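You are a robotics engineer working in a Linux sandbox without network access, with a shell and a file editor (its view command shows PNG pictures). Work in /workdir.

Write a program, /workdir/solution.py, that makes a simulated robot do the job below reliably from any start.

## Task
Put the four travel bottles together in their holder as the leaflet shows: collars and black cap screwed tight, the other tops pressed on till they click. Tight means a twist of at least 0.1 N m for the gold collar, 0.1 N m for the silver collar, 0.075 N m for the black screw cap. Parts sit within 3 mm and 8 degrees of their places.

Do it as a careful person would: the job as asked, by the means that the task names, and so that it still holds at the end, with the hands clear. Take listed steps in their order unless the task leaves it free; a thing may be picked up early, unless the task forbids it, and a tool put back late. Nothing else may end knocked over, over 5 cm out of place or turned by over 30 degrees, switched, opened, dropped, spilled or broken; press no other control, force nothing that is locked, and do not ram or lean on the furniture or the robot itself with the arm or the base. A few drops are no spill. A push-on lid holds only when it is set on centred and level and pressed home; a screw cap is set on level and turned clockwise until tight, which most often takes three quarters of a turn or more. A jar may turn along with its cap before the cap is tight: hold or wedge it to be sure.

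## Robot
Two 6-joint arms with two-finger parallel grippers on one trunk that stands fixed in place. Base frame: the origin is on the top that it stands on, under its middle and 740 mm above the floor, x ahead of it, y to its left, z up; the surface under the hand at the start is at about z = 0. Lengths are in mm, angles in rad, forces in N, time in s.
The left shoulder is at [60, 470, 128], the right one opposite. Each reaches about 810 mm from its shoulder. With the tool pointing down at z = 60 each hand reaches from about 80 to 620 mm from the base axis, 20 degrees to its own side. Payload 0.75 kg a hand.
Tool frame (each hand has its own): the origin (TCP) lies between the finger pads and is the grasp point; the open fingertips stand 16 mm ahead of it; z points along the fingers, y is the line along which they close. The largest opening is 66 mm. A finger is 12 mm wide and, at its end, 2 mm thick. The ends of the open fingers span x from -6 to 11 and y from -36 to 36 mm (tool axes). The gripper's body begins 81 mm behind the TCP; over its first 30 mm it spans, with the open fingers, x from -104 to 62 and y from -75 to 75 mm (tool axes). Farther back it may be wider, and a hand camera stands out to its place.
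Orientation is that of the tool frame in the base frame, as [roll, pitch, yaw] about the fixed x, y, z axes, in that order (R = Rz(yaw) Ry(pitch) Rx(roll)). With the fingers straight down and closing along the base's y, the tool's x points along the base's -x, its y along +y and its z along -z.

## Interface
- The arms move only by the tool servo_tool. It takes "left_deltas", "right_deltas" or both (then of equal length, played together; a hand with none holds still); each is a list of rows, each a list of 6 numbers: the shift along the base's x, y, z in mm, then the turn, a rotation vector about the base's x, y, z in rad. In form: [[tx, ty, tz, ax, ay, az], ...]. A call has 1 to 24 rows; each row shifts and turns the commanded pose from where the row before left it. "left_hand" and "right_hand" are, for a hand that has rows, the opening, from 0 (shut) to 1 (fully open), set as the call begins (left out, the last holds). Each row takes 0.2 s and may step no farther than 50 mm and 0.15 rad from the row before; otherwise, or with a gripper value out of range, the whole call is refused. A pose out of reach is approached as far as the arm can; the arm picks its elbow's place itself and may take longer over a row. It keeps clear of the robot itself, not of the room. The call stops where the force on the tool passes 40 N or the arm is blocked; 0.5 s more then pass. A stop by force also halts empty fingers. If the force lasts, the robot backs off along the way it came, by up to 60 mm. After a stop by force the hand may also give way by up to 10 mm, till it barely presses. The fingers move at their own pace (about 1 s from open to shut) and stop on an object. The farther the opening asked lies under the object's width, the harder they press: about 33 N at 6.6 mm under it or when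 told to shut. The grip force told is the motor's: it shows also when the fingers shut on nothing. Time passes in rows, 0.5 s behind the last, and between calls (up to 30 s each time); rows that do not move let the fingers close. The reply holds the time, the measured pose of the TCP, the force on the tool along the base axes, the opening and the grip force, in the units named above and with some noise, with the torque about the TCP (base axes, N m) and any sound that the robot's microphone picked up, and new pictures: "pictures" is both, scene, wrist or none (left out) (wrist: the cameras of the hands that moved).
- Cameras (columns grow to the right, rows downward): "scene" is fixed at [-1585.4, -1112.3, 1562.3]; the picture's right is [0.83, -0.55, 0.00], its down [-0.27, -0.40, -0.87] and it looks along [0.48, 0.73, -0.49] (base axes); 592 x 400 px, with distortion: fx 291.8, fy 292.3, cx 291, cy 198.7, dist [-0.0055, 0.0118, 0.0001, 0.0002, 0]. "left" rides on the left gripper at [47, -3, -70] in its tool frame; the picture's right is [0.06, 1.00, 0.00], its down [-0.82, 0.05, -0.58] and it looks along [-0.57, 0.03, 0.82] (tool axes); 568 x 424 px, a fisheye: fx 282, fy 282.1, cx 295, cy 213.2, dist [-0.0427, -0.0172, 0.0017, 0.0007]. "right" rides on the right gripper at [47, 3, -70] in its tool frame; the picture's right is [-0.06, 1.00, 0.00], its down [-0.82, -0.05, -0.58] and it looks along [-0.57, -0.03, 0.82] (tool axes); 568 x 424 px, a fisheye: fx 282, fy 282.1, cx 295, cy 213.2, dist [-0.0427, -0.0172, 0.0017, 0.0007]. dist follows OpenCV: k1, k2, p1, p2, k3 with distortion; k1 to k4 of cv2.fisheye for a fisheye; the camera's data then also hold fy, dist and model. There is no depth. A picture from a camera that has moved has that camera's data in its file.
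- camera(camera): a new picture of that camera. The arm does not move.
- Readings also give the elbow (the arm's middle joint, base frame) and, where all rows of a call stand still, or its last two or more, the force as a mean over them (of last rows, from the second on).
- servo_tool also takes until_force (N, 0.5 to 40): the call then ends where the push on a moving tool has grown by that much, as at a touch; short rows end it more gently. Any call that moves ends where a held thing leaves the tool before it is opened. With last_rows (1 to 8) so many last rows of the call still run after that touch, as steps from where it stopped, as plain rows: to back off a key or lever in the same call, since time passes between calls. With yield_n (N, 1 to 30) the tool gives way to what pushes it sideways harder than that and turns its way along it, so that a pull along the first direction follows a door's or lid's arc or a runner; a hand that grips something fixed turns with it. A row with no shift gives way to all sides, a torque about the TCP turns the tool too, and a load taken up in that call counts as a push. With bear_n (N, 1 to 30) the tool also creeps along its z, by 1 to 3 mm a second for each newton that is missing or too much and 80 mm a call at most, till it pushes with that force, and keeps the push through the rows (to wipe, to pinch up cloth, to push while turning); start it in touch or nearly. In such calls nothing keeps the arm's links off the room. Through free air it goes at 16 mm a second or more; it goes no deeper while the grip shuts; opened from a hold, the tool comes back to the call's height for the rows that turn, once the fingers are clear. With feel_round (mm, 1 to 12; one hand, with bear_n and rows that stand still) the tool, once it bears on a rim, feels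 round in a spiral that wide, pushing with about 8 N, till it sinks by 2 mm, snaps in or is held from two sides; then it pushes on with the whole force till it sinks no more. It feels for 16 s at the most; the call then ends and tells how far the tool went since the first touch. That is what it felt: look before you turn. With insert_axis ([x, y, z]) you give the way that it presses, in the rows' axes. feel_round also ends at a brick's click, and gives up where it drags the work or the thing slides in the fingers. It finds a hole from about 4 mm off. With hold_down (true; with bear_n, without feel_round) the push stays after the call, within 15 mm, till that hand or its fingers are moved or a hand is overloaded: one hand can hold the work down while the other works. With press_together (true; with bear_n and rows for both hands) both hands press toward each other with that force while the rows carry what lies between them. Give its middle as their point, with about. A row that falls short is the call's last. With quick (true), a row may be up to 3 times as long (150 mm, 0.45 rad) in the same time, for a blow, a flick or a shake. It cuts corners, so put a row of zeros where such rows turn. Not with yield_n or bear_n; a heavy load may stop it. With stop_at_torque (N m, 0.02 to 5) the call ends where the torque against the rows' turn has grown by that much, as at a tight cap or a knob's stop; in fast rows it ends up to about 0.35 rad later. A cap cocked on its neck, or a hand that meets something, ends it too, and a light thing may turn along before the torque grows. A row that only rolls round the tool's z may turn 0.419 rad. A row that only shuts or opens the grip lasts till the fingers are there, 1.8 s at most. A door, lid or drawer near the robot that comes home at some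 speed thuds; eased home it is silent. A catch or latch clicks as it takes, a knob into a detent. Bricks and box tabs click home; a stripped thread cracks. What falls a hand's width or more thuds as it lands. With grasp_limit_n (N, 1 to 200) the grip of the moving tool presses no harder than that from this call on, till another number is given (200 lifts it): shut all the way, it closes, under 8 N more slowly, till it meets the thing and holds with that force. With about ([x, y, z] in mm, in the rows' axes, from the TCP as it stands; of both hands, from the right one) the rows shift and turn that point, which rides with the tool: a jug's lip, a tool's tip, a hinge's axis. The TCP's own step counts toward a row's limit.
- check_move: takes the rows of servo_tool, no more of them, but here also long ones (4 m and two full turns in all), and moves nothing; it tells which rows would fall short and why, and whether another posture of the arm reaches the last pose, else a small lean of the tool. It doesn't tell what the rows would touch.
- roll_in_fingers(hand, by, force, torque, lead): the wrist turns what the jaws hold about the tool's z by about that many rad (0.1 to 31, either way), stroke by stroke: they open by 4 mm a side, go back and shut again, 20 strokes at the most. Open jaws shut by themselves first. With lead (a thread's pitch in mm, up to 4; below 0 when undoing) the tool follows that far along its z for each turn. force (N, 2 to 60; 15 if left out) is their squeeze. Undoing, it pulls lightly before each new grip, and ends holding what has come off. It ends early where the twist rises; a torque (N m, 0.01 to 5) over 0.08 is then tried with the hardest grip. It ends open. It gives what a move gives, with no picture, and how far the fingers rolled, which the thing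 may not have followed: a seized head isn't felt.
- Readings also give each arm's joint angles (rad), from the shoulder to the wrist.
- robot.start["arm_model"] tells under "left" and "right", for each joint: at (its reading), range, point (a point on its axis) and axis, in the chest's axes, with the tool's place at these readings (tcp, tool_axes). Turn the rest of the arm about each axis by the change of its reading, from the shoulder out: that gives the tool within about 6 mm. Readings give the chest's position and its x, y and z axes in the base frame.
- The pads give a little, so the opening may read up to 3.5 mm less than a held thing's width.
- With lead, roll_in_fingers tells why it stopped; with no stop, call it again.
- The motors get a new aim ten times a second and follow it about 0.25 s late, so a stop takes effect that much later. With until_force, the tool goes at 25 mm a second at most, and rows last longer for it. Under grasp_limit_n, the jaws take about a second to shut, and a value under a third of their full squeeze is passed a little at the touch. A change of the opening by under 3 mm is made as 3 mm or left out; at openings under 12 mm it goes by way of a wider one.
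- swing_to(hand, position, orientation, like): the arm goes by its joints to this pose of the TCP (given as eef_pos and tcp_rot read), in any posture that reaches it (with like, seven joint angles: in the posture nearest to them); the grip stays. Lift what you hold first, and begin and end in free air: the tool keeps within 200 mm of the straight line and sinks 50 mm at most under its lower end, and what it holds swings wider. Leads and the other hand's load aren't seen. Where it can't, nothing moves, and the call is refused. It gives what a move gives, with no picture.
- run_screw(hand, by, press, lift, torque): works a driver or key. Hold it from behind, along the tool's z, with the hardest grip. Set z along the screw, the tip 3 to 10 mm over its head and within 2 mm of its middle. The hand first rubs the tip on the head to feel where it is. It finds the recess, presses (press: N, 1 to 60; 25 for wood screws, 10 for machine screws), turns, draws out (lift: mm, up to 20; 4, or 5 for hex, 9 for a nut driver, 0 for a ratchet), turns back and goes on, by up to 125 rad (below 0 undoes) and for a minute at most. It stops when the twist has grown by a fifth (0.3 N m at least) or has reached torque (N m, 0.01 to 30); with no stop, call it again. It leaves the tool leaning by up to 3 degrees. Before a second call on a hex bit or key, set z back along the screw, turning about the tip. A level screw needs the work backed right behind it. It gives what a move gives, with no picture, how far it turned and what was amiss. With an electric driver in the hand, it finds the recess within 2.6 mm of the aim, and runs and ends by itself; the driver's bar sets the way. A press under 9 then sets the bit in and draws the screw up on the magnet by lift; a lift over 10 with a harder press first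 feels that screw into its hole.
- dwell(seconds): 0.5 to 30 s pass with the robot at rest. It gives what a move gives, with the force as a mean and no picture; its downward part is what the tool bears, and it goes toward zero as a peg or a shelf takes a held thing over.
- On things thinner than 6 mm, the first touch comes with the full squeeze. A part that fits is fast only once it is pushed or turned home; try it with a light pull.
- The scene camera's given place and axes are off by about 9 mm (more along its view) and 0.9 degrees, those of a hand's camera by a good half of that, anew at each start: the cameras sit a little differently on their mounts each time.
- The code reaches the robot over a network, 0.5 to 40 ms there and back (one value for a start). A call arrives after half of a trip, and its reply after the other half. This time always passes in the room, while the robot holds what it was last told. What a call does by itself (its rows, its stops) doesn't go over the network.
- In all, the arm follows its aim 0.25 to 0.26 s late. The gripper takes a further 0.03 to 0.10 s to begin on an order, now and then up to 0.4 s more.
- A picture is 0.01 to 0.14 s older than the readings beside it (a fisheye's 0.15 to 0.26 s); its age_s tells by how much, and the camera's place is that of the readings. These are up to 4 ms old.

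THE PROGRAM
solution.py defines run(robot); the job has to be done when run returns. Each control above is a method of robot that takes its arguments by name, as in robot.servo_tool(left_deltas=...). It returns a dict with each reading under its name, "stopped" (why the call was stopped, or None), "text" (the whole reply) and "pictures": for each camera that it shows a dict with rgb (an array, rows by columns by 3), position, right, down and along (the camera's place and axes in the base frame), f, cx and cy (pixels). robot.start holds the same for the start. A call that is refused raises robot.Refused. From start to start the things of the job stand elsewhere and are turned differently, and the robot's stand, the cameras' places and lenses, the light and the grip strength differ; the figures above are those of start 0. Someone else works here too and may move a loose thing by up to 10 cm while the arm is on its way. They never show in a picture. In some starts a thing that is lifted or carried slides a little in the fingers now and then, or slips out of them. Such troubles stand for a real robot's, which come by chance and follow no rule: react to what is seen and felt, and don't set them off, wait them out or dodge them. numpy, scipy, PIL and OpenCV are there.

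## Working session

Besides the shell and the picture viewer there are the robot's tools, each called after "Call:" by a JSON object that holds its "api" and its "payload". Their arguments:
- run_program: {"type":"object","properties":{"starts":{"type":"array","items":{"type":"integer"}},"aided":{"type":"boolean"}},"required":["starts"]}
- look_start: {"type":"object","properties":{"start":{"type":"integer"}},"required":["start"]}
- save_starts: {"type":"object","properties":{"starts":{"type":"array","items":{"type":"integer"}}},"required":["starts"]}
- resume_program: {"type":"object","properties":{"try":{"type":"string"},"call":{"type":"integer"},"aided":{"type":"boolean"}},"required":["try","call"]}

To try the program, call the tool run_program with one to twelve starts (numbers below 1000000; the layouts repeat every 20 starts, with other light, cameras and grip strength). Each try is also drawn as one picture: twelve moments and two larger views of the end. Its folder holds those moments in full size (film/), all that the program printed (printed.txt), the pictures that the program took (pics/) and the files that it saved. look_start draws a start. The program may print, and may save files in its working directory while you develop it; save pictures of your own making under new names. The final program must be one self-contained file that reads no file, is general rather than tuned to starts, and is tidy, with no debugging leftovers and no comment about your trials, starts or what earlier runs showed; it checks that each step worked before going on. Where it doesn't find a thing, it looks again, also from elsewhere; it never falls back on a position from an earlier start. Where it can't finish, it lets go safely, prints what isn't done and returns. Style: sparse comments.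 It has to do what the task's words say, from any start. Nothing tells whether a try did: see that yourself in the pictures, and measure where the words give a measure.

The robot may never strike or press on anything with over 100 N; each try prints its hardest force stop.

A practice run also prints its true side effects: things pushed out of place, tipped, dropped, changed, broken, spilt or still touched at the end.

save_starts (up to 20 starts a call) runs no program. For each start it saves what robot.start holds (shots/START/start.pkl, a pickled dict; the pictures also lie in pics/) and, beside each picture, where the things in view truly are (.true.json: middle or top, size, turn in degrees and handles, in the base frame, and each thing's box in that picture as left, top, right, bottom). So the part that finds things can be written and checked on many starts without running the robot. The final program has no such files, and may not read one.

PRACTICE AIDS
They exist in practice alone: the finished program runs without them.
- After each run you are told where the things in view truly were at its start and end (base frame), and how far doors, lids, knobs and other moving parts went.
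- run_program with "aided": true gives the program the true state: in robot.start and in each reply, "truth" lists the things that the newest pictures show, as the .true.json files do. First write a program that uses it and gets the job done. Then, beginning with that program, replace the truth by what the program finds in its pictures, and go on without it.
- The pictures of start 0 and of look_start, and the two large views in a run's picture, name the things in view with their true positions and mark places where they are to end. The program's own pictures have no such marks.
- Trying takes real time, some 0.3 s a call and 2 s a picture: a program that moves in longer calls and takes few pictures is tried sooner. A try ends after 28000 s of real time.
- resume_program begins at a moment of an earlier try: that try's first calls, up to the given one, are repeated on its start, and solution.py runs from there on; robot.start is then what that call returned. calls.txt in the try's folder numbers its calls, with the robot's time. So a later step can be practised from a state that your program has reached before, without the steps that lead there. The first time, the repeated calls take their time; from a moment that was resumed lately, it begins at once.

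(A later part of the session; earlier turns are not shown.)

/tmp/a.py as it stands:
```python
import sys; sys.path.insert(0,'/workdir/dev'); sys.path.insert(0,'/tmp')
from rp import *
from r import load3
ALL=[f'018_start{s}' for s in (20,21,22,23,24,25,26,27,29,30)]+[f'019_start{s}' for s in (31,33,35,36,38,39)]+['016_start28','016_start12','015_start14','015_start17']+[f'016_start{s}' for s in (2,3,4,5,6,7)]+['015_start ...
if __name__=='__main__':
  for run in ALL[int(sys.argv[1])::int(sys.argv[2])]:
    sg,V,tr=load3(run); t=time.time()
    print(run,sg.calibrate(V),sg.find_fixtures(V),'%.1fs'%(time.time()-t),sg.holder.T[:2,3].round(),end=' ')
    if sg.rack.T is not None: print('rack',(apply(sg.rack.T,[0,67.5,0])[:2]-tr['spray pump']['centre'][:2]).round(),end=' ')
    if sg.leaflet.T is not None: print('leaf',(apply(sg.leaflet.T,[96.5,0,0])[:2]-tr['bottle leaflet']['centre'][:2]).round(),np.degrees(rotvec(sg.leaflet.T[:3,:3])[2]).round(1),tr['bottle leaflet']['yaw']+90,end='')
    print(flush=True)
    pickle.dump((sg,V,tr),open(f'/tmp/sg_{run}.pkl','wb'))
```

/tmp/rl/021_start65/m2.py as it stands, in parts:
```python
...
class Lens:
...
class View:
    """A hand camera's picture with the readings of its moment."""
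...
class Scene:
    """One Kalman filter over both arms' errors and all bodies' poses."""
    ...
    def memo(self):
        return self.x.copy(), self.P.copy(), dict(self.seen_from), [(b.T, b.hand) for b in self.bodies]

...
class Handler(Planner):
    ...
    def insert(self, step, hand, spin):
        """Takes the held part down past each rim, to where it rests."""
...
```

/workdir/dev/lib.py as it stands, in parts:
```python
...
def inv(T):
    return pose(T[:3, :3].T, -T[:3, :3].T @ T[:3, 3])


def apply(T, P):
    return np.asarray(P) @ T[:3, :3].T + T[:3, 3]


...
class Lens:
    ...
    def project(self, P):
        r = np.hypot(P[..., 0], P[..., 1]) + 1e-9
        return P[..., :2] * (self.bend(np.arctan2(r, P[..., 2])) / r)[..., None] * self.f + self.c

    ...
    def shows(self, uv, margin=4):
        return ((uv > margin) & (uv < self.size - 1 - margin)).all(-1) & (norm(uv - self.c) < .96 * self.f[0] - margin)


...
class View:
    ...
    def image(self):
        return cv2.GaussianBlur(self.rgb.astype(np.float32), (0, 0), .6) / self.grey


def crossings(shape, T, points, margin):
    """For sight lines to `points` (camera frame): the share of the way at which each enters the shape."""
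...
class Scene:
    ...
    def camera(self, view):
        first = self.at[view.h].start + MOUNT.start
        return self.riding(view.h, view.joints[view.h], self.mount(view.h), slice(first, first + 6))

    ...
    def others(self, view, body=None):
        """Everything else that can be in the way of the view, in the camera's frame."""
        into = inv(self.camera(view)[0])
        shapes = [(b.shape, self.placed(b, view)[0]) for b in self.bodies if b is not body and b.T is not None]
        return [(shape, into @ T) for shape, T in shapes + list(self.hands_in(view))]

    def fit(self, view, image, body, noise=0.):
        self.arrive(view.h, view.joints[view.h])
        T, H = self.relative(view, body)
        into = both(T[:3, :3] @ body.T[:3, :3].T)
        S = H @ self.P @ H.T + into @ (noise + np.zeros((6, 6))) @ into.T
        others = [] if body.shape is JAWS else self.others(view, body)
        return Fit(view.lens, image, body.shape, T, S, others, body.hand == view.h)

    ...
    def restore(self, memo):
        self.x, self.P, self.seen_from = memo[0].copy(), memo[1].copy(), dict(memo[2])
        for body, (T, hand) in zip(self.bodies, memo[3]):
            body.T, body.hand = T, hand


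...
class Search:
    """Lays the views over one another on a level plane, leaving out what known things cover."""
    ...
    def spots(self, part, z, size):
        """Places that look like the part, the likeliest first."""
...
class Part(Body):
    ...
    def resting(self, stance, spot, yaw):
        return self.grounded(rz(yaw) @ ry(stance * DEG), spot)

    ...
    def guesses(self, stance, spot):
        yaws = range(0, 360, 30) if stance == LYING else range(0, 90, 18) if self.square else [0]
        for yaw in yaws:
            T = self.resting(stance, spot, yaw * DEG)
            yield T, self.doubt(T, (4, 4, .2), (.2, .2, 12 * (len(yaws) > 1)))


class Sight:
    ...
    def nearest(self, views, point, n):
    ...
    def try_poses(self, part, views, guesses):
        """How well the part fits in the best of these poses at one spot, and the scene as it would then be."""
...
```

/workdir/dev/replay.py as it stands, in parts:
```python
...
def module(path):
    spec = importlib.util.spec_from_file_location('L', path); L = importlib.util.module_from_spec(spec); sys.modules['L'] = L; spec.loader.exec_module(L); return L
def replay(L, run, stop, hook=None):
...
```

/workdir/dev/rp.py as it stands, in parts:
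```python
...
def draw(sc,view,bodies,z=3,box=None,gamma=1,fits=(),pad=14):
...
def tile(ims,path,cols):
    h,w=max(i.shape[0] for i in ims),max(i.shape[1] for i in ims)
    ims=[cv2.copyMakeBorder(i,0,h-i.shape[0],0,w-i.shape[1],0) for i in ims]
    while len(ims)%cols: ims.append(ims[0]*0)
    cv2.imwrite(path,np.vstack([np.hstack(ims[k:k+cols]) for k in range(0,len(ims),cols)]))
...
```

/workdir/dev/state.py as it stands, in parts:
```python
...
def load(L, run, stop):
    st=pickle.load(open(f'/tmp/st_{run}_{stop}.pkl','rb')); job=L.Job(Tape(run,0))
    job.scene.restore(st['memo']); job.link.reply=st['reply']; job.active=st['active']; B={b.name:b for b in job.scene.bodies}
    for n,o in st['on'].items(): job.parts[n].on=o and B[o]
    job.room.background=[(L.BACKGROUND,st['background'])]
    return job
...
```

```bash
cd /workdir; cat dev/m_job.py; echo ------; cat dev/m_fault.py; echo -----; cat dev/ov.sh; echo ----; cat dev/state.py; echo ----; cat /tmp/q.py; echo; cat dev/ed.py; ls dev
```

```text
def wrap(cls, name, before=None, after=None):
    f = getattr(cls, name)
    def g(s, *a, **k):
        if before: before(s, *a)
        r = f(s, *a, **k)
        if after: after(s, r, *a)
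        return r
    setattr(cls, name, g)
def key(step, g): return [k for k, v in step.grips.items() if v is g][0]
def est(d, p):
    T = d.scene.placed(p)[0]; return '[%.0f %.0f z%.0f tilt%.0f]' % (*apply(T, p.shape.centre)[:2], T[2, 3], np.degrees(np.arccos(np.clip(T[2, 2], -1, 1))))
def a_observe(d, r, view, *focus):
    note(d.scene, view, ','.join(p.name for p in focus))
    if focus and not all(r): log('    unseen', [p.name for p, k in zip(focus, r) if not k], [tr(p.name) for p, k in zip(focus, r) if not k])
    for p in focus:
        if p.hand:
            w = p.T[:3, 3] + d.grip.at * p.T[:3, 2] - (d.grip.T[:3, 3] + d.grip.at * d.grip.T[:3, 2]); a = np.degrees(norm(cross(p.T[:3, 2], d.grip.T[:3, 2])))
            t = REC.truth.get(p.name); T = d.scene.placed(p)[0]; e = np.degrees(np.arccos(np.clip(T[2, 2], -1, 1)))
            if norm(w) > 2.5 or a > 4 or t and abs(e - t['tilt']) > 3.5: log('    in hand off', w.round(1), '%.0fdeg' % a, est(d, p), tr(p.name))
def a_peck(d, r, step, hand, goal, gate, ahead, across):
    m = hand.miss(goal(0), PAD)
    if not r: log('   peck', gate, (ahead, across), 'z %.1f' % -m[2], ft(hand), tr(step.name), tr(step.bottle))
def a_leave(d, r, step, hand):
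    p = d.parts[step.name]; log('  left', 'FAST' if p.fast else '', apply(inv(d.target(step)), p.T[:3, 3]).round(1), tr(step.name), tr(step.bottle))
def a_stroke(d, r, step, hand):
    tw = d.parts[step.name].twists; log('  stroke', r, len(tw), '%.1frad' % d.parts[step.name].turned, 'med %.2f' % np.median(tw), 'max %.2f' % max(tw[:-2] or [0]), np.array(tw[-5:]), ft(hand))
wrap(Job, 'observe', after=a_observe); wrap(Job, 'peck', after=a_peck); wrap(Job, 'leave', after=a_leave); wrap(Job, 'stroke', after=a_stroke)
wrap(Job, 'take', before=lambda d, st, h, g, sp: log(st.name, 'take', h, key(st, g), est(d, d.parts[st.name]), tr(st.name)))
wrap(Job, 'set_down', after=lambda d, r, p, hand, T: log('  set down', est(d, p), tr(p.name)))
wrap(Job, 'press', after=lambda d, r, hand, *a: log('  press', r, ft(hand)))
wrap(Job, 'recover', before=lambda d, t: log('TROUBLE', repr(t), ft(d.hands[d.active])))
wrap(Job, 'seek', after=lambda d, r, p, *a: log('  found' if r else '  NOT found', p.name, '%.2f' % p.score, r and est(d, p), tr(p.name)))
wrap(Job, 'check_end', before=lambda d, p: log('  end?', p.T[:2, 2]), after=lambda d, r, p: log('  end:', p.T[:2, 2]))
wrap(Job, 'click', before=lambda d, st: log(st.name, 'click', est(d, d.parts[st.name]), tr(st.name)))
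wrap(Job, 'straighten', before=lambda d, st: log(st.name, 'straighten', est(d, d.base(st)), tr(st.bottle)))
wrap(Job, 'tug', after=lambda d, r, st: log(st.name, 'tug', d.parts[st.name].fast, tr(st.name), tr(st.bottle)))
def a_stock(d, r):
    log('stock', d.sight.holder.T[:2, 3].round(), d.sight.leaflet.T is not None, ' '.join('%.0f' % (100 * p.score) for p in d.parts.values()))
    for n, p in d.parts.items():
        if p.T is None or n in REC.truth and norm(p.middle - REC.truth[n]['centre']) > 20: log('BAD STOCK', n, tr(n))
wrap(Job, 'take_stock', after=a_stock)
wrap(Job, 'carry_out', after=lambda d, r, st: st is STEPS[-1] and log('ALL DONE'))
_co = Job.carry_out
def co(d, st):
    try: return _co(d, st)
    except Exception: log('FAILED', st.name); _tb.print_exc(file=_sys.stdout); raise
Job.carry_out = co
import os as _os
START = int(_os.getcwd().split('start')[-1]) if 'start' in _os.getcwd() else -1
run = harness(run)
------
def wrap(cls, name, before=None, after=None):
    f = getattr(cls, name)
    def g(s, *a, **k):
        if before: before(s, *a)
        r = f(s, *a, **k)
        if after: after(s, r, *a)
        return r
    setattr(cls, name, g)
def key(step, g): return [k for k, v in step.grips.items() if v is g][0]
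def est(d, p):
    T = d.scene.placed(p)[0]; return '[%.0f %.0f z%.0f tilt%.0f]' % (*apply(T, p.shape.centre)[:2], T[2, 3], np.degrees(np.arccos(np.clip(T[2, 2], -1, 1))))
def a_observe(d, r, view, *focus):
    note(d.scene, view, ','.join(p.name for p in focus))
    if focus and not all(r): log('    unseen', [p.name for p, k in zip(focus, r) if not k], [tr(p.name) for p, k in zip(focus, r) if not k])
    for p in focus:
        if p.hand:
            w = p.T[:3, 3] + d.grip.at * p.T[:3, 2] - (d.grip.T[:3, 3] + d.grip.at * d.grip.T[:3, 2]); a = np.degrees(norm(cross(p.T[:3, 2], d.grip.T[:3, 2])))
            t = REC.truth.get(p.name); T = d.scene.placed(p)[0]; e = np.degrees(np.arccos(np.clip(T[2, 2], -1, 1)))
            if norm(w) > 2.5 or a > 4 or t and abs(e - t['tilt']) > 3.5: log('    in hand off', w.round(1), '%.0fdeg' % a, est(d, p), tr(p.name))
def a_peck(d, r, step, hand, goal, gate, ahead, across):
    m = hand.miss(goal(0), PAD)
    if not r: log('   peck', gate, (ahead, across), 'z %.1f' % -m[2], ft(hand), tr(step.name), tr(step.bottle))
def a_leave(d, r, step, hand):
    p = d.parts[step.name]; log('  left', 'FAST' if p.fast else '', apply(inv(d.target(step)), p.T[:3, 3]).round(1), tr(step.name), tr(step.bottle))
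def a_stroke(d, r, step, hand):
    tw = d.parts[step.name].twists; log('  stroke', r, len(tw), '%.1frad' % d.parts[step.name].turned, 'med %.2f' % np.median(tw), 'max %.2f' % max(tw[:-2] or [0]), np.array(tw[-5:]), ft(hand))
wrap(Job, 'observe', after=a_observe); wrap(Job, 'peck', after=a_peck); wrap(Job, 'leave', after=a_leave); wrap(Job, 'stroke', after=a_stroke)
wrap(Job, 'take', before=lambda d, st, h, g, sp: log(st.name, 'take', h, key(st, g), est(d, d.parts[st.name]), tr(st.name)))
wrap(Job, 'set_down', after=lambda d, r, p, hand, T: log('  set down', est(d, p), tr(p.name)))
wrap(Job, 'press', after=lambda d, r, hand, *a: log('  press', r, ft(hand)))
wrap(Job, 'recover', before=lambda d, t: log('TROUBLE', repr(t), ft(d.hands[d.active])))
wrap(Job, 'seek', after=lambda d, r, p, *a: log('  found' if r else '  NOT found', p.name, '%.2f' % p.score, r and est(d, p), tr(p.name)))
wrap(Job, 'check_end', before=lambda d, p: log('  end?', p.T[:2, 2]), after=lambda d, r, p: log('  end:', p.T[:2, 2]))
wrap(Job, 'click', before=lambda d, st: log(st.name, 'click', est(d, d.parts[st.name]), tr(st.name)))
wrap(Job, 'straighten', before=lambda d, st: log(st.name, 'straighten', est(d, d.base(st)), tr(st.bottle)))
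wrap(Job, 'tug', after=lambda d, r, st: log(st.name, 'tug', d.parts[st.name].fast, tr(st.name), tr(st.bottle)))
def a_stock(d, r):
    log('stock', d.sight.holder.T[:2, 3].round(), d.sight.leaflet.T is not None, ' '.join('%.0f' % (100 * p.score) for p in d.parts.values()))
    for n, p in d.parts.items():
        if p.T is None or n in REC.truth and norm(p.middle - REC.truth[n]['centre']) > 20: log('BAD STOCK', n, tr(n))
wrap(Job, 'take_stock', after=a_stock)
wrap(Job, 'carry_out', after=lambda d, r, st: st is STEPS[-1] and log('ALL DONE'))
_co = Job.carry_out
def co(d, st):
    try: return _co(d, st)
    except Exception: log('FAILED', st.name); _tb.print_exc(file=_sys.stdout); raise
Job.carry_out = co
import os as _os
START = int(_os.getcwd().split('start')[-1]) if 'start' in _os.getcwd() else -1

import os as _os, random as _rnd
START = int(_os.getcwd().split('start')[-1]) if 'start' in _os.getcwd() else -1
_names = [s.name for s in STEPS]
_r = _rnd.Random(START)
DROPS = {_names[(START * 3 + k * 5) % 14]: _r.uniform(.1, 1) for k in range(3)}
DEAF = {_names[6 + START % 2], _names[11 + START % 3]} if START % 2 else set()
_travel = Hand.travel
def travel(s, goal, opening=None, look=False):
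    p = s.held
    if p and p.name in DROPS:
        f = DROPS.pop(p.name); path = s.route(goal, s.opening)
        s.arm.run(path[:max(1, int(f * len(path)))], .75)
        log('INJECT drop', p.name, '%.2f' % f, s.tool[:3, 3].round())
        s.grip(min(STROKE, s.opening + 12), 4); s.grip(0, 6)
        raise Blocked('stopped on the way')
    return _travel(s, goal, opening, look)
Hand.travel = travel
CUR = [None]
_call = Link.call
def call(s, *a, **k):
    r = _call(s, *a, **k)
    if CUR[0] in DEAF and 'snap' in s.heard: s.heard = ''; log('INJECT deaf', CUR[0])
    return r
Link.call = call
_co2 = Job.carry_out
FAILED = set()
def co2(d, st):
    CUR[0] = st.name
    if st.bottle in FAILED: return
    try: return _co2(d, st)
    except Trouble:
        FAILED.add(st.bottle or st.name); log('INJECT go on'); d.withdraw()
Job.carry_out = co2
run = harness(run)
-----
for d in runs/$1_*; do echo "== $d $(tail -2 $d/out.txt | tr '\n' ' ' | cut -c1-100)"; grep -E "TROUBLE|FAILED|STOP|MOVED|straighten|found|STOCK|tug|Error|Stopped|in hand off|INJECT|thud|crack" $d/out.txt | grep -v perfume | sed -E 's/ M\[[^]]*\]//; s/ [0-9]+s\]/]/; s/ +/ /g' | cut -c1-150 | head -${2:-14}; done
----
"""state.py run call: replays a fault run to that call and pickles the scene state"""
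import sys, os, pickle
sys.path.insert(0,'/workdir/dev')
from replay import *
def state(run, stop):
    src=open(f'/workdir/runs/{run}/solution.py').read()
    d=f'/tmp/rl/{run}'; os.makedirs(d,exist_ok=True); os.chdir(d)
    src=src.replace("_pk.dump((name, k, r), s.f); s.f.flush()","pass"); open('m2.py','w').write(src)
    L=module(d+'/m2.py'); out=sys.stdout
    job=replay(L,run,stop); sys.stdout=out
    st=dict(memo=job.scene.memo(),reply=job.link.reply,active=job.active,on={n:p.on and p.on.name for n,p in job.parts.items()},background=job.room.background[0][1])
    pickle.dump(st,open(f'/tmp/st_{run}_{stop}.pkl','wb'))
def load(L, run, stop):
    st=pickle.load(open(f'/tmp/st_{run}_{stop}.pkl','rb')); job=L.Job(Tape(run,0))
    job.scene.restore(st['memo']); job.link.reply=st['reply']; job.active=st['active']; B={b.name:b for b in job.scene.bodies}
    for n,o in st['on'].items(): job.parts[n].on=o and B[o]
    job.room.background=[(L.BACKGROUND,st['background'])]
    return job
if __name__=='__main__': state(sys.argv[1],int(sys.argv[2]))
----
import sys; sys.path.insert(0,'/workdir/dev')
from state import *
import time
L=module('/workdir/dev/lib.py')
for run,n,name in (('67',110,'pipette'),('63',78,'dabber bottle'),('66',62,'roller bottle'),('66',125,'glass stopper'),('65',143,'spray pump'),('60',197,'gold collar')):
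    job=load(L,'021_start'+run,n); st=L.STEP_OF[name]; p=job.parts[name]
    print(name,p.middle.round(),p.T[:3,2].round(2))
    c=job.costs(st,p.T,33); print('  start',{k:round(v,1) for k,v in zip(st.grips,c.min((0,2)).tolist()) if v<99})
    t=time.time()
    for i,pl in enumerate(job.places(st)):
        if i<3: print('  place',round(pl.onward,1),pl.costs is not None and {k:round(v,1) for k,v in zip(st.grips,pl.costs.min((0,2)).tolist()) if v<99})
    print('  ',i,round(time.time()-t,1))

def sub(f,a,b,n=1):
    s=open(f).read(); assert s.count(a)>=1,(f,a); open(f,'w').write(s.replace(a,b) if n==0 else s.replace(a,b,n))
def cut(f,a,b,new):
    s=open(f).read(); i=s.index(a); j=s.index(b,i) if b else len(s); open(f,'w').write(s[:i]+new+s[j:])
__pycache__
ba.py
ed.py
ex.py
fake.py
geo.py
harness.py
hold0.py
hold1.py
kin1.py
kin2.py
kin3.py
lg.py
lib.py
m_exp1.py
m_exp2.py
m_exp3.py
m_fault.py
m_inspect.py
m_job.py
m_probe.py
m_stair.py
m_survey.py
mkres.py
ov.sh
plot.py
relog.py
replay.py
rp.py
sheet.py
show.py
state.py
tilts.py
tt.py
```

```bash
cd /workdir; grep -n -E "stock|STOCK|found" runs/021_start6[0169]/out.txt | cut -c1-220 | head -40; cat dev/replay.py; cat dev/show.py; cat /tmp/f.py
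```

```text
runs/021_start60/out.txt:1:[45 168s]   NOT found spray head 0.47 False (127 -56 z0 yaw-122 tilt0)
runs/021_start60/out.txt:2:[45 168s] stock [290. -75.] True 96 94 92 95 91 90 94 92 91 47 84 88 87 88
runs/021_start60/out.txt:3:[45 168s] BAD STOCK spray head (127 -56 z0 yaw-122 tilt0)
runs/021_start60/out.txt:14:[96 272s]   found dabber bottle 0.80 [475 -128 z16 tilt90] (476 -134 z0 yaw-23 tilt90)
runs/021_start60/out.txt:25:[145 366s]   found roller ball 0.79 [437 -360 z7 tilt90] (436 -364 z0 yaw177 tilt90)
runs/021_start60/out.txt:44:[197 476s]   found gold collar 0.88 [441 -215 z14 tilt180] (441 -221 z0 yaw-28 tilt180)
runs/021_start60/out.txt:84:[292 674s]   found silver collar 0.62 [375 -300 z14 tilt180] (240 -81 z24 yaw-54 tilt90)
runs/021_start61/out.txt:1:[22 74s]   found spray head 0.82 [64 -132 z14 tilt180] (65 -132 z0 yaw-83 tilt0)
runs/021_start61/out.txt:2:[22 74s] stock [291.  67.] True 96 92 92 91 92 90 94 79 88 82 86 86 87 84
runs/021_start61/out.txt:9:[48 125s]   found dropper bottle 0.88 [358 266 z-0 tilt0] (354 270 z0 yaw131 tilt0)
runs/021_start61/out.txt:29:[137 314s]   found roller ball 0.82 [188 45 z7 tilt90] (187 46 z-3 yaw56 tilt90)
runs/021_start66/out.txt:1:[21 65s]   found dropper bottle 0.72 [88 181 z-0 tilt0] (86 183 z0 yaw123 tilt0)
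runs/021_start66/out.txt:2:[21 65s] stock [241. -83.] True 95 72 91 93 92 89 92 90 90 91 86 83 88 84
runs/021_start66/out.txt:11:[62 146s]   found roller bottle 0.74 [326 -75 z12 tilt90] (326 -71 z0 yaw-32 tilt90)
runs/021_start66/out.txt:48:[125 262s]   found glass stopper 0.77 [262 -234 z9 tilt90] (262 -230 z-4 yaw-46 tilt90)
runs/021_start66/out.txt:100:[320 525s]   found spray head 0.78 [313 -118 z14 tilt180] (313 -113 z0 yaw-52 tilt0)
runs/021_start69/out.txt:1:[22 71s]   found spray head 0.84 [103 -184 z14 tilt180] (107 -185 z0 yaw35 tilt0)
runs/021_start69/out.txt:2:[22 71s] stock [285.  71.] True 94 95 93 95 92 86 95 94 88 84 88 89 84 91
runs/021_start69/out.txt:10:[80 210s]   NOT found roller bottle 0.43 False (354 354 z-1 yaw59 tilt90)
runs/021_start69/out.txt:11:[80 210s] TROUBLE Trouble('not found') F[-10  11  -6] M[ 0.02 -0.06 -0.12] op 65.7 0N
runs/021_start69/out.txt:12:[105 300s]   NOT found roller bottle 0.40 False (354 354 z-1 yaw59 tilt90)
runs/021_start69/out.txt:13:[105 300s] TROUBLE Trouble('not found') F[-10  11  -6] M[-0.03 -0.13 -0.11] op 65.7 0N
runs/021_start69/out.txt:14:[129 388s]   NOT found roller bottle 0.41 False (354 354 z-1 yaw59 tilt90)
runs/021_start69/out.txt:15:[129 388s] TROUBLE Trouble('not found') F[-10  11  -6] M[-0.01 -0.15 -0.1 ] op 65.7 0N
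runs/021_start69/out.txt:16:[153 475s]   NOT found roller bottle 0.41 False (354 354 z-1 yaw59 tilt90)
runs/021_start69/out.txt:17:[153 475s] TROUBLE Trouble('not found') F[-10  10  -6] M[-0.05 -0.05  0.03] op 65.7 0N
runs/021_start69/out.txt:18:[177 561s]   NOT found roller bottle 0.47 False (354 354 z-1 yaw59 tilt90)
runs/021_start69/out.txt:19:[177 561s] TROUBLE Trouble('not found') F[-9 11 -6] M[ 0.   -0.1  -0.13] op 65.7 0N
runs/021_start69/out.txt:20:[201 649s]   NOT found roller bottle 0.47 False (354 354 z-1 yaw59 tilt90)
runs/021_start69/out.txt:21:[201 649s] TROUBLE Trouble('not found') F[-6  8 -4] M[ 0.03 -0.04 -0.09] op 65.7 0N
runs/021_start69/out.txt:22:[225 736s]   NOT found roller bottle 0.46 False (354 354 z-1 yaw59 tilt90)
runs/021_start69/out.txt:23:[225 736s] TROUBLE Trouble('not found') F[-10  11  -5] M[-0.03 -0.11 -0.08] op 65.7 0N
runs/021_start69/out.txt:24:[249 821s]   NOT found roller bottle 0.44 False (354 354 z-1 yaw59 tilt90)
runs/021_start69/out.txt:25:[249 821s] TROUBLE Trouble('not found') F[-10  10  -6] M[-0.03 -0.11 -0.1 ] op 65.7 0N
runs/021_start69/out.txt:34:    raise Trouble('not found')
runs/021_start69/out.txt:35:L.Trouble: not found
runs/021_start69/out.txt:49:[320 964s]   found glass stopper 0.73 [185 -370 z9 tilt90] (189 -370 z-2 yaw-68 tilt90)
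"""replay(run, libfile, stop): runs the job on the recorded replies; returns at call `stop`"""
import sys, pickle, importlib.util, numpy as np
np.set_printoptions(precision=2,suppress=True,linewidth=200)
class Done(BaseException): pass
class Tape:
    Refused = type('Refused', (Exception,), {})
    def __init__(s, run, stop):
        s.f = open(f'/workdir/runs/{run}/calls.pkl', 'rb'); s.start = pickle.load(s.f)[2]; s.n = 0; s.stop = stop; s.off = None
    def __getattr__(s, name):
        def call(**k):
            if s.n >= s.stop: raise Done
            try: n, kk, r = pickle.load(s.f)
            except EOFError: raise Done
            s.n += 1
            if s.off is None and (n != name or set(k) != set(kk) or any(np.shape(k[x]) != np.shape(kk[x]) or abs(np.array(k[x]) - kk[x]).max() > .05 for x in k if 'deltas' in x)):
                s.off = s.n; print('diverged at', s.n)
            return r
        return call
def module(path):
    spec = importlib.util.spec_from_file_location('L', path); L = importlib.util.module_from_spec(spec); sys.modules['L'] = L; spec.loader.exec_module(L); return L
def replay(L, run, stop, hook=None):
    tape = Tape(run, stop); jobs = []; init = L.Job.__init__
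    def keep(s, r): init(s, r); jobs.append(s)
    L.Job.__init__ = keep
    if hook: hook(tape)
    try: L.run(tape)
    except Done: pass
    L.Job.__init__ = init
    return jobs[0]
"""show.py run idx,idx,... size cols [names] [pad]: overlays of the noted state"""
import sys; sys.path.insert(0,'/workdir/dev')
from rp import *
ims=[]
for run,ids in zip(sys.argv[1].split('+'),sys.argv[2].split('+')):
    sg,V,tr=load2(run); sc=sg.scene; byi={(v.idx,v.h):v for v in V}; LL=looks(run); B={b.name:b for b in sc.bodies}
    for i in map(int,ids.split(',')):
        L=[L for L in LL if L[0]==i]; v=[v for v in V if v.idx>=i][0]; i=v.idx; L=[L for L in LL if L[0]==i]
        if not L: ims.append(zoom(dict(rgb=v.rgb),(150,90,410,350),int(sys.argv[3])/260,.8,grid=0)); continue
        L=L[-1]; set_state(sc,L); names=(sys.argv[5] if len(sys.argv)>5 and sys.argv[5] else L[2]).split(',')
        ims.append(draw(sc,byi[L[0],L[1]],[B[n] for n in names if n in B],box=int(sys.argv[3]),pad=int(sys.argv[6]) if len(sys.argv)>6 else 25,gamma=.8))
tile(ims,'/tmp/o.png',int(sys.argv[4]))
import sys; sys.path.insert(0,'/workdir/dev'); sys.path.insert(0,'/tmp')
from rp import *
from r import load3
from a import ALL
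for run in ALL[int(sys.argv[1])::int(sys.argv[2])]:
    sg,V,tr=load3(run); t=time.time(); N=[v for k,v in enumerate(V) if k%8 in (0,1,2,6,7)]; F=[v for v in V if v not in N]
    ok=[sg.calibrate(N),sg.find_rack(N),sg.find_leaflet(N)]
    for v in F:
        for b in (sg.holder,sg.rack): sg.track(v,b)
    off=apply(sg.rack.T,[0,67.5,0])[:2]-tr['spray pump']['centre'][:2]
    lf=(apply(sg.leaflet.T,[96.5,0,0])[:2]-tr['bottle leaflet']['centre'][:2]).round() if ok[2] else ''
    se=Search(sg.scene,V); out=[]
    for n,p in sg.parts.items():
        if not sg.find(p,se,[] if n in HANGS else [p.usual],.7): out.append(f'[{n} {p.score:.2f}]'); continue
        e=norm(p.middle[:2]-tr[n]['centre'][:2]-off)
        out.append('%.0f'%(100*p.score) if e<16 else '[%s %.2f WRONG %s %.0f]'%(n,p.score,p.middle[:2].round(),e))
    print(run[9:].ljust(2),'' if all(ok) else ok,lf,' '.join(out),'%.0fs'%(time.time()-t),flush=True)
```

```bash
cd /workdir; cat src/c_view.py; cat dev/harness.py
```

```text
# ---------------------------------------------------------------- pictures

class Lens:
    def __init__(self, picture):
        self.f = np.array([picture['f'], picture['fy']], np.float32)
        self.c = np.array([picture['cx'], picture['cy']], np.float32)
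        self.k = [float(k) for k in picture['dist']]
        self.size = np.array(picture['rgb'].shape[1::-1])

    def bend(self, angle):
        t2, k = np.minimum(angle, 1.2) ** 2, self.k
        return angle * (1 + t2 * (k[0] + t2 * (k[1] + t2 * (k[2] + t2 * k[3]))))

    def project(self, P):
        r = np.hypot(P[..., 0], P[..., 1]) + 1e-9
        return P[..., :2] * (self.bend(np.arctan2(r, P[..., 2])) / r)[..., None] * self.f + self.c

    def rays(self, step):
        flat = (np.dstack(np.meshgrid(*[np.arange(0, n + step, step) for n in self.size])) - self.c) / self.f
        angles = np.linspace(0, 1.6, 300)
        angle = np.interp(norm(flat), self.bend(angles), angles)[..., None]
        return np.dstack([unit(flat) * np.sin(angle), np.cos(angle)])

    def shows(self, uv, margin=4):
        return ((uv > margin) & (uv < self.size - 1 - margin)).all(-1) & (norm(uv - self.c) < .96 * self.f[0] - margin)


def sample(image, uv, how=cv2.INTER_LINEAR):
    uv = uv.astype(np.float32)
    return cv2.remap(image, uv[..., 0], uv[..., 1], how)


def likeness(hsv, look):
    """0 to 1: how well colours suit a look (a row of LOOK_TABLE, or one row for each row of colours)."""
    hue, spread, s_low, s_high, v_low, v_high = np.asarray(look, np.float32).T[..., None]
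    h, s, v = hsv[..., 0], hsv[..., 1], hsv[..., 2]
    off = abs((h + 25 * (s - .3) * (hue == LOOKS['gold'][0]) - hue + 180) % 360 - 180)
    worst = np.minimum.reduce([(spread - off) / 6, (s - s_low) / .12, (s_high - s) / .12,
                               (v - v_low) / .12, (v_high - v) / .12])
    return np.clip(worst + .5, 0, 1)


def to_hsv(colours):
    return cv2.cvtColor(np.maximum(colours, 0).astype(np.float32), cv2.COLOR_RGB2HSV)


class View:
    """A hand camera's picture with the readings of its moment."""

    def __init__(self, picture, h, joints, openings):
        self.rgb, self.lens, self.h, self.joints, self.openings = picture['rgb'], Lens(picture), h, joints, openings
        self.grey = np.full(3, 160, np.float32)

    def balance(self, camera, fallback):
        x, y = np.meshgrid(np.arange(90., 480, 8), np.arange(-500., 500, 8))
        P = apply(inv(camera), np.dstack([x, y, 0 * x]))
        uv = self.lens.project(P)
        colours, seen = sample(self.rgb, uv).astype(np.float32), self.lens.shows(uv, 30)
        level = colours.max(2)
        seen &= (level > 85) & (colours.min(2) > .8 * level)
        if seen.sum() < 40:
            self.grey = fallback
            return
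        colours, weight = colours[seen], norm(P[seen]) ** -3
        order = np.argsort(colours.sum(1))
        middle = colours[order[np.searchsorted(np.cumsum(weight[order]), weight.sum() / 2)]].sum()
        self.grey = np.median(colours[abs(colours.sum(1) / middle - 1) < .08], 0)

    def image(self):
        return cv2.GaussianBlur(self.rgb.astype(np.float32), (0, 0), .6) / self.grey


def crossings(shape, T, points, margin):
    """For sight lines to `points` (camera frame): the share of the way at which each enters the shape."""
    eye, rays = -T[:3, 3] @ T[:3, :3], points @ T[:3, :3]
    entry, directions = np.full(len(points), np.inf), unit(rays)
    for solid in shape.solids:
        to_centre = solid.centre - eye
        near = np.nonzero(to_centre @ to_centre - (directions @ to_centre) ** 2 < (solid.radius + 2 * margin) ** 2)[0]
        if len(near):
            rate = rays[near] @ solid.planes[:, :3].T + 1e-12
            t = (margin - solid.planes[:, :3] @ eye - solid.planes[:, 3]) / rate
            first, last = np.where(rate < 0, t, -np.inf).max(1), np.where(rate > 0, t, np.inf).min(1)
            entry[near] = np.minimum(entry[near], np.where((first < last) & (first > 0), first, np.inf))
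    return entry


def outline(lens, shape, T, others, held=False):
    """The shape's visible edge points: pixel, normal in the picture, its rate with the pose, row in shape.edges.

    Of a held part, edges against the dark fingers are left out.
    """
    E = shape.edges
    toward = unit(-T[:3, 3] @ T[:3, :3] - E[:, :3])
    f1, f2, kind = (E[:, 6:9] * toward).sum(1), (E[:, 9:12] * toward).sum(1), E[:, 13]
    inner = np.where(kind == RIM, f1 > .25, (kind == CREASE) & (f1 > .1) & (f2 > 0))
    broad = np.maximum(f1, f2) > np.where(kind == FOOT, .35, 0)
    rows = np.nonzero(inner | (kind != RIM) & (f1 * f2 < 0) & broad)[0]
    P = apply(T, E[rows, :3])
    across = cross(E[rows, 3:6], toward[rows])
    pixels = E[rows, 12] * norm(across) * lens.f[0] / norm(P) * lens.shows(lens.project(P))
    tally = np.cumsum(pixels) // max(1.5, pixels.sum() / 260)
    keep = np.diff(tally, prepend=0) > 0
    rows, P, across = rows[keep], P[keep], unit(across[keep])
    E, inner = E[rows], inner[rows]
    outward = E[:, 9:12] + E[:, 6:9] * np.where(E[:, 13] == RIM, 0, np.where(inner, -1, 1))[:, None]
    across = (across * np.sign((across * outward).sum(1))[:, None]) @ T[:3, :3].T
    keep = crossings(shape, T, P + .3 * across * ~inner[:, None], 0) > np.where(inner, 1 - 4 / norm(P), 9)
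    for other, place in others:
        keep &= crossings(other, place, P, .8) > (1.5 if held and other in FINGERS.values() else 1 - 1.5 / norm(P))
    P, across, rows = P[keep], across[keep], rows[keep]
    uv = lens.project(P)
    along = unit(lens.project(P + .1 * E[keep, 3:6] @ T[:3, :3].T) - uv)
    normal = along[:, ::-1] * [1, -1]
    scale = ((lens.project(P + .1 * across) - uv) * normal).sum(1) * 10
    rate = across * abs(scale)[:, None]
    return uv, normal * np.sign(scale)[:, None], np.c_[rate, cross(P - T[:3, 3], rate)], rows, inner[keep]


def probe(image, uv, normal, looks, inner, reach):
    """The likeliest edges along each normal: offsets and weights, and how well the colour inside suits."""
    steps = np.arange(-reach - 2, reach + 2.1, .5)
    line = sample(image, uv[:, None] + steps[:, None] * normal[:, None], cv2.INTER_CUBIC)
    hsv = to_hsv(line)
    like = likeness(hsv, LOOK_TABLE[looks])
    slope = norm(line[:, 5:-3] - line[:, 3:-5])
    ratio = (hsv[:, :-8, 2] + .02) / (hsv[:, 8:, 2] + .02)
    names = np.array(LOOK_NAMES)[looks][:, None]
    differs = np.maximum((1 - like[:, 8:]) * (names != 'black'), np.select(
        [names == 'black', inner[:, None] | (names == 'wood'), names == 'silver', names == 'white'],
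        [ramp(ratio, .85, .62), ramp(ratio, 1.04, 1.14), .8 + 0 * ratio, ramp(ratio, .6, 1.15)], 0))
    like = np.maximum(like, (names == 'gold') * ramp(hsv[..., 2], 1.2, 1.35))
    weight = like[:, :-8] * differs * slope / (slope + .06) * ramp(slope, .015, .04)
    weight *= .4 + .6 * slope / (slope.max(1, keepdims=True) + 1e-6)
    weight[:, 1:-1] *= (slope[:, 1:-1] >= slope[:, :-2]) & (slope[:, 1:-1] > slope[:, 2:])
    i, j = np.arange(len(uv))[:, None], np.argsort(-weight[:, 1:-1], axis=1)[:, :4] + 1
    before, peak, after = slope[i, j - 1], slope[i, j], slope[i, j + 1]
    offset = steps[j + 4] + np.clip(.25 * (before - after) / np.minimum(before - 2 * peak + after, -1e-6), -.5, .5)
    return offset, weight[i, j], like[:, len(steps) // 2 - 4]


def likeliest(offset, weight, J, S):
    """The pose step with most edges behind it, out of a grid along the least known directions; and the grid's pitch."""
    values, vectors = np.linalg.eigh(S)
    root = vectors * np.sqrt(np.maximum(values, 0))
    _, sizes, directions = np.linalg.svd(J @ root / len(J) ** .5, full_matrices=False)
    axes = [np.linspace(-3, 3, n) if n > 1 else [0] for n in np.minimum(2 * (2 * sizes[:3]).astype(int) + 1, (19, 15, 7))]
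    grid = np.stack(np.meshgrid(*axes), -1).reshape(-1, 3)
    steps, few = grid @ directions[:3] @ root.T, slice(None, None, 1 + len(J) // 70)
    pitch = max(1., sizes[0] / 4, sizes[1] / 3, sizes[2] / 1.5, sizes[3])
    miss = (offset[few] - (steps @ J[few].T)[..., None]) / pitch
    support = (np.sqrt(weight[few]) / (1 + miss ** 2 / 2) ** 2).max(2).mean(1)
    return steps[np.argmax(support - .006 * (grid ** 2).sum(1))], pitch


class Fit:
    """A shape's pose in the camera frame, drawn onto the edges in the picture from a guess with covariance S.

    Besides the pose it allows for blur that widens the outline, and for a small shift and stretch of the picture.
    """

    def __init__(self, lens, image, shape, guess, S, others, held=False):
        self.quality, self.count, self.surprise, self.T = 0., 0, 0., guess
        prior = np.diag(np.r_[np.zeros(6), .35, .25, .25, .002] ** 2)
        prior[:6, :6] = S
        z, blur = np.zeros(10), None
        for _ in range(6):
            self.T, at = nudged(guess, z), np.r_[z[:6], np.zeros(4)]
            uv, normal, J, rows, inner = outline(lens, shape, self.T, others, held)
            if len(uv) < 12:
                return
            first = blur is None
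            if first:
                blur = float(np.clip(np.sqrt(np.percentile((J @ S * J).sum(1), 90)), 1.6, 12))
            slop = np.hypot(.45, shape.edges[rows, 15] * norm(J[:, :3]))
            J = np.c_[J, ~inner, normal, ((uv - lens.c) * normal).sum(1)]
            looks = shape.edges[rows, 14].astype(int)
            if held:
                looks[looks == LOOK_NAMES.index('white')] = LOOK_NAMES.index('silver')
            offset, weight, inside = probe(image, uv, normal, looks, inner, math.ceil(2.5 * blur + 2))
            if first:
                z[:6], pitch = likeliest(offset, weight, J[:, :6], S)
                blur = min(blur, 1.6 * pitch)
            for sigma in np.hypot(np.outer([1, .8, .6, .45], blur), slop):
                miss = (offset - (J @ (z - at))[:, None]) / sigma[:, None]
                w = weight / (1 + miss ** 2 / 6) ** 3.5
                total = w.sum(1)
                target = (w * offset).sum(1) / (total + 1e-9)
                trust = total / (total + .1) * min(1, 100 / len(uv)) / sigma ** 2
                A, b = (J.T * trust) @ J, J.T @ (trust * target)
                z = prior @ np.linalg.solve(np.eye(10) + A @ prior, b + A @ at)
            if blur <= .8 and abs(J[:, :6] @ (z - at)[:6]).max() < .7:
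                break
            blur = max(.8, .45 * blur)
        gain = A[:6, 6:] @ np.linalg.inv(A[6:, 6:] + np.linalg.inv(prior[6:, 6:]))
        self.information, self.pull = A[:6, :6] - gain @ A[6:, :6], b[:6] - gain @ b[6:]
        miss = (offset - (J @ (z - at))[:, None]) / np.hypot(slop, .9)[:, None]
        self.found, self.count = (ramp(weight, .03, .2) * np.exp(-.5 * miss ** 2)).max(1), len(uv)
        self.quality, self.filled = self.found.mean(), inside.mean()
        self.surprise = float(z[:6] @ np.linalg.solve(S + 1e-8 * np.eye(6), z[:6]))
        self.uv, self.normal, self.offset, self.rows = uv, normal, target, rows
import pickle as _pk, sys as _sys, time as _time, traceback as _tb
np.set_printoptions(precision=2, suppress=True, linewidth=220)
REC = None
class Rec:
    def __init__(s, robot):
        global REC; REC = s
        s._r = robot; s.touched = set(); s.start = robot.start; s.Refused = robot.Refused; s.f = open('calls.pkl', 'wb'); s.n = 0; s.truth = {}; s.last = robot.start; s.g = open('looks.pkl', 'wb'); s.ctl = open('ctl.txt', 'w', buffering=1)
        _pk.dump(('start', {}, robot.start), s.f)
        for t in robot.start.get('truth') or []: s.truth[t['name']] = t
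    def __getattr__(s, name):
        def call(**k):
            r = getattr(s._r, name)(**k); s.n += 1
            _pk.dump((name, k, r), s.f); s.f.flush()
            for t in r.get('truth') or []:
                if t['name'] == 'perfume box': continue
                o = s.truth.get(t['name']); s.truth[t['name']] = t
                if o and t['name'] not in s.touched and norm(np.array(o['centre']) - t['centre']) > 4: print('   MOVED', s.n, t['name'], o['centre'], t['centre'], o['yaw'], t['yaw'], t['tilt'])
            if 'time_s' in r: s.last = r
            if r.get('stopped'): print('   STOP', s.n, name, r['stopped'])
            for l in r.get('text', '').splitlines():
                if not l.startswith(('stop', 'time_s', 'left_', 'right_', 'chest', 'left joints', 'right joints', 'head pan')) and name != 'camera' and l.strip(): print('   TEXT', s.n, l[:300])
            return r
        return call
def log(*a): print(f'[{REC.n} {REC.last["time_s"]:.0f}s]', *a)
_follow = Arm.follow
def _f(s, path, free=True, **o):
    q0 = s.q; ok = _follow(s, path, free, **o)
    print(REC.n, s.h[0], len(path), int(free), 'mv', ((path[-1]-q0)*1e3).round().astype(int), 'err', ((s.q-path[-1])*1e3).round().astype(int), 'mm', twist_to(fk(s.h,path[-1]),fk(s.h,s.q))[:3].round(1), 'lead', (s.lead*1e3).round().astype(int), 'play', (s.play*1e3).round(1), file=REC.ctl)
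    return ok
Arm.follow = _f
_view = Scene.view
def _v(s, h, p):
    v = _view(s, h, p); v.idx = REC.n; return v
Scene.view = _v
def note(scene, view, tag=''):
    _pk.dump((view.idx, view.h, tag, scene.x.copy(), dict(scene.seen_from), [(b.T, b.hand) for b in scene.bodies]), REC.g); REC.g.flush()
def harness(main):
    def run(robot):
        out = _sys.stdout; _sys.stdout = open('out.txt', 'w', buffering=1); t = _time.process_time()
        try: main(Rec(robot))
        except Exception: _tb.print_exc(file=_sys.stdout); print(_tb.format_exc()[-600:], file=out)
        print('cpu', _time.process_time() - t); _sys.stdout = out
    return run
def tr(n):
    t = REC.truth.get(n); return t and '(%g %g z%g yaw%g tilt%g)' % (*t['centre'][:2], t['foot_top_z'][0], t['yaw'], t['tilt'])
def ft(hand):
    r = hand.link.reply; return 'F%s M%s op %.1f %.0fN' % (np.round(r.get(hand.h + '_mean force', r[hand.h + '_ft_force'])).astype(int), np.array(r[hand.h + '_moment']), hand.opening, r[hand.h + '_finger_force'])

_pih = Scene.put_in_hand
def _p(s, b, h, n): REC.touched.add(b.name); return _pih(s, b, h, n)
Scene.put_in_hand = _p
```

```bash
cd /workdir; cat > /tmp/h.py <<'E'
import sys; sys.path.insert(0,'/workdir/dev')
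from replay import *
import os, cv2
run=sys.argv[1]; stop=int(sys.argv[2]); name=sys.argv[3]; at=np.array(eval(sys.argv[4]),float)
src=open(f'/workdir/runs/{run}/solution.py').read()
d=f'/tmp/rl/{run}'; os.makedirs(d,exist_ok=True); os.chdir(d)
src=src.replace("_pk.dump((name, k, r), s.f); s.f.flush()","pass"); open('m2.py','w').write(src)
L=module(d+'/m2.py'); out=sys.stdout
V=[]; f=L.Scene.view
def view(s,h,p):
    v=f(s,h,p); V.append(v); return v
L.Scene.view=view
job=replay(L,run,stop); sys.stdout=out
st=dict(memo=job.scene.memo(),reply=job.link.reply,active=job.active,on={n:p.on and p.on.name for n,p in job.parts.items()},background=job.room.background[0][1],
  views=[dict(v.__dict__,lens=v.lens.__dict__) for v in V])
pickle.dump(st,open(f'/tmp/st_{run}_{stop}.pkl','wb'))
E
cat >> dev/state.py <<'E'
def views(L, run, stop):
    out=[]
    for d in pickle.load(open(f'/tmp/st_{run}_{stop}.pkl','rb'))['views']:
        v=L.View.__new__(L.View); v.__dict__.update(d); v.lens=L.Lens.__new__(L.Lens); v.lens.__dict__.update(d['lens']); out.append(v)
    return out
E
(time python /tmp/h.py 021_start60 45 x 0) 2>&1 | tail -4 &
(time python /tmp/h.py 021_start69 80 x 0) 2>&1 | tail -4; wait; cat dev/rp.py | head -60
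```

```text
real	1m2.295s
user	1m1.109s
sys	0m1.735s

real	1m21.487s
user	1m14.655s
sys	0m1.582s
import sys, json, time, pickle; sys.path.insert(0,'/workdir/dev')
from lib import *
import lib
from sheet import calls, pics, zoom
np.set_printoptions(precision=2,suppress=True,linewidth=220)
class Fake:
    def __init__(s,start): s.start=start
def load(run, make=None):
    import os
    if os.path.exists(f'/workdir/runs/{run}/log.pkl'):
        d=pickle.load(open(f'/workdir/runs/{run}/log.pkl','rb')); R=[d['start']]+[e['r'] for e in d['log']]; off=-1
    else: R=[c[2] for c in calls(run)]; off=0
    link=Link(Fake(R[0]))
    B=make() if make else [Body('holder',HOLDER),Body('rack',RACK),Body('leaflet',LEAFLET)]+[Body(n,s) for n,s in SHAPES.items()]
    sc=Scene(link,B); V=[]; truth={}
    for i,r in enumerate(R):
        if 'time_s' in r: link.reply=r
        for t in r.get('truth') or []: truth.setdefault(t['name'],t)
        for h,p in r.get('pictures',{}).items():
            if h!='scene': v=sc.view(h,p); v.idx=i+off; v.truth={t['name']:t for t in r.get('truth') or []}; V.append(v)
    return sc,V,{b.name:b for b in B},truth
def draw(sc,view,bodies,z=3,box=None,gamma=1,fits=(),pad=14):
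    pts=[]
    for b in bodies:
        if b.T is None: continue
        T=sc.relative(view,b)[0]; pts.append(outline(view.lens,b.shape,T,[] if b.shape is JAWS else sc.others(view,b),b.hand==view.h)[0])
    pts=np.vstack(pts+[np.zeros((0,2))]); pts=np.array([567,423])-pts
    if box is None: box=(0,0,568,424)
    elif np.isscalar(box):
        c=(pts.min(0)+pts.max(0))/2 if len(pts) else np.array([284,212]); size=int(min(424,max(30,np.ptp(pts,axis=0).max()+2*pad))) if len(pts) else 424
        x=int(np.clip(c[0]-size/2,0,568-size)); y=int(np.clip(c[1]-size/2,0,424-size)); z=box/size; box=(x,y,x+size,y+size)
    im=zoom(dict(rgb=view.rgb),box,z,gamma,grid=0)
    for p in (pts-box[:2]+.5)*z-.5: cv2.circle(im,tuple((p*16).astype(int)),16,(0,255,0),-1,cv2.LINE_AA,4)
    cv2.putText(im,f'{view.idx}{view.h[0]}',(2,12),0,.45,(0,255,255),1)
    return im
def tile(ims,path,cols):
    h,w=max(i.shape[0] for i in ims),max(i.shape[1] for i in ims)
    ims=[cv2.copyMakeBorder(i,0,h-i.shape[0],0,w-i.shape[1],0) for i in ims]
    while len(ims)%cols: ims.append(ims[0]*0)
    cv2.imwrite(path,np.vstack([np.hstack(ims[k:k+cols]) for k in range(0,len(ims),cols)]))
def anchor(sc,V,B,verbose=False,jaws=True):
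    holder=B['holder']; found=[]
    for v in V:
        s=Search(sc,[v]); score,T,scale=s.fixture(holder,(.92,1,1.08))
        if score<.3: 
            if verbose: print(v.idx,'score %.2f'%score)
            continue
        C=s.cameras[0]; T=shifted(T,(C[:3,3]-T[:3,3]-26*UP)*(1-1/scale)); G=inv(C)@T
        f=Fit(v.lens,v.image(),HOLDER,G,spread(5,3),sc.others(v))
        if verbose: print(v.idx,'score %.2f'%score,T[:2,3],scale,'q %.2f n %d'%(f.quality,f.count))
        if f.quality>.6 and f.count>100: found.append((v,holder,f))
    sc.put(holder,pose(p=[*np.median([(sc.camera(v)[0]@f.T)[:2,3] for v,b,f in found],0),0]),spread((50,50,0),(0,0,5)))
    if jaws:
      for h in HANDS:
        for v in [v for v in V if v.h==h and v.openings[h]>65][:3]:
            T,H=sc.relative(v,sc.jaws[h]); f=sc.fit(v,v.image(),sc.jaws[h])
            if verbose: print('jaws',h,'q %.2f'%f.quality,f.count,twist_to(T,f.T)*[1,1,1,57,57,57])
            if f.quality>.5: sc.absorb(v,sc.jaws[h],f)
    P=sc.P.copy()
    for v,b,f in found:
```

```bash
cd /workdir; cat > /tmp/w.py <<'E'
import sys; sys.path.insert(0,'/workdir/dev')
from state import *
from rp import draw, tile
import lib as L
run,stop,name,spot,stance,yaw=sys.argv[1],int(sys.argv[2]),sys.argv[3],np.array(eval(sys.argv[4]),float),int(sys.argv[5]),float(sys.argv[6])
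job=load(L,run,stop); V=views(L,run,stop); p=job.parts[name]; sg=job.sight
if len(sys.argv)>7: V=V[int(sys.argv[7]):]
p.T=None
se=L.Search(job.scene,V)
sp=se.spots(p,(p.width if stance==90 else p.height)/2,p.width); print([(round(float(s),2),x.round().tolist()) for s,x in sp[:16]])
score,memo=sg.try_poses(p,V,list(p.guesses(stance,spot))); print(score)
if memo: job.scene.restore(memo)
else: p.T=p.resting(stance,spot,yaw*L.DEG)
print(p.middle)
ims=[]
for v in sg.nearest(V,p.middle,8):
    f=job.scene.fit(v,v.image(),p); print(v.idx,f.count,round(f.quality,2),f.count and round(float(f.filled),2),round(f.surprise)); ims.append(draw(job.scene,v,[p],box=240,pad=30,gamma=.8))
tile(ims,'/tmp/o.png',4)
E
rm -f /tmp/o.png; python /tmp/w.py 021_start60 45 'spray head' '[127,-56]' 0 0
```

```text
[(0.55, [159.0, -507.0]), (0.53, [384.0, -444.0]), (0.53, [102.0, -369.0]), (0.53, [159.0, -423.0]), (0.49, [381.0, -354.0]), (0.48, [381.0, -312.0]), (0.47, [381.0, -285.0]), (0.47, [132.0, -54.0]), (0.46, [426.0, -408.0]), (0.45, [381.0, -378.0]), (0.45, [330.0, -177.0]), (0.44, [384.0, -393.0]), (0.41, [153.0, 420.0]), (0.41, [657.0, -441.0]), (0.38, [306.0, 57.0]), (0.37, [609.0, -291.0])]
0.0
[127.   -56.     6.95]Traceback (most recent call last):
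  File "/tmp/w.py", line 18, in <module>
    tile(ims,'/tmp/o.png',4)
    ~~~~^^^^^^^^^^^^^^^^^^^^
  File "/workdir/dev/rp.py", line 37, in tile
    h,w=max(i.shape[0] for i in ims),max(i.shape[1] for i in ims)
        ~~~^^^^^^^^^^^^^^^^^^^^^^^^^
ValueError: max() iterable argument is empty
```

View /tmp/o.png

```text
The path /tmp/o.png does not exist. Please provide a valid path.
```

```bash
cd /workdir; cat > /tmp/w2.py <<'E'
import sys; sys.path.insert(0,'/workdir/dev')
from state import *
from rp import draw, tile
import lib as L, cv2
job=load(L,'021_start60',45); V=views(L,'021_start60',45); sc=job.scene
for b in sc.bodies: print(b.name, None if b.T is None else L.apply(b.T,b.shape.centre).round())
pt=np.array([127,-56,7.]); ims=[]
for v in V:
    P=L.apply(L.inv(sc.camera(v)[0]),pt); uv=v.lens.project(P)
    names=[b.name for b in sc.bodies if b.T is not None]+['f']*5
    hid=[n for n,(s,T) in zip(names,sc.others(v)) if L.crossings(s,T,P[None],2.)[0]<.6]
    print(v.idx,v.h,uv.round(),v.lens.shows(uv,15),hid)
    im=v.rgb[...,::-1].copy(); cv2.circle(im,tuple(uv.astype(int).tolist()),15,(0,255,0),1); ims.append(cv2.resize(im[::-1,::-1],None,fx=.6,fy=.6))
tile(ims[:10]+ims[16:18],'/tmp/o.png',4)
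E
python /tmp/w2.py
```

```text
holder [290. -75.  13.]
rack [ 351. -365.   35.]
leaflet [604. -72. 132.]
spray bottle [425. -10.  37.]
dropper bottle [235.  18.  34.]
roller bottle [358. -81.  37.]
dabber bottle [369.  69.  27.]
blue cap [ 404. -422.   17.]
gold collar [ 554. -346.    7.]
red bulb [ 427. -181.    9.]
black screw cap [ 348. -185.   11.]
silver collar [382. 153.   7.]
spray head None
roller ball [ 456. -279.    7.]
spray pump [ 352. -298.   51.]
pipette [ 351. -343.   49.]
glass stopper [ 352. -432.   64.]
2 right [392.   8.] False []
3 right [424. -73.] False []
4 right [289. -23.] False []
5 right [444. 171.] True ['f']
6 right [534.  40.] False []
8 left [78. 40.] False []
9 left [67. 27.] False []
10 left [159. -50.] False []
11 left [ 43. 183.] True ['f']
12 left [-29.  54.] False []
14 right [ 510. -109.] False []
15 right [ 503. -150.] False []
16 right [ 395. -104.] False []
18 left [  -4. -107.] False []
19 left [ -15. -122.] False []
20 left [ 72. -97.] False []
22 right [  25. -169.] False []
23 right [  17. -146.] False []
24 right [571.  48.] False []
25 right [ 403. -148.] False []
26 right [581. 121.] False []
27 right [   8. -114.] False []
29 left [77. 40.] False []
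30 left [69. 25.] False []
31 left [ 43. 186.] True ['f']
32 left [-29.  52.] False []
33 left [  -6. -106.] False []
34 left [ -15. -121.] False []
35 left [ 73. -98.] False []
37 right [390.   4.] False []
38 right [424. -71.] False []
39 right [290. -21.] False []
40 right [445. 170.] True ['f']
41 right [534.  40.] False []
42 right [ 511. -109.] False []
43 right [ 503. -150.] False []
44 right [ 397. -105.] False []
45 right [561. 173.] False []
```

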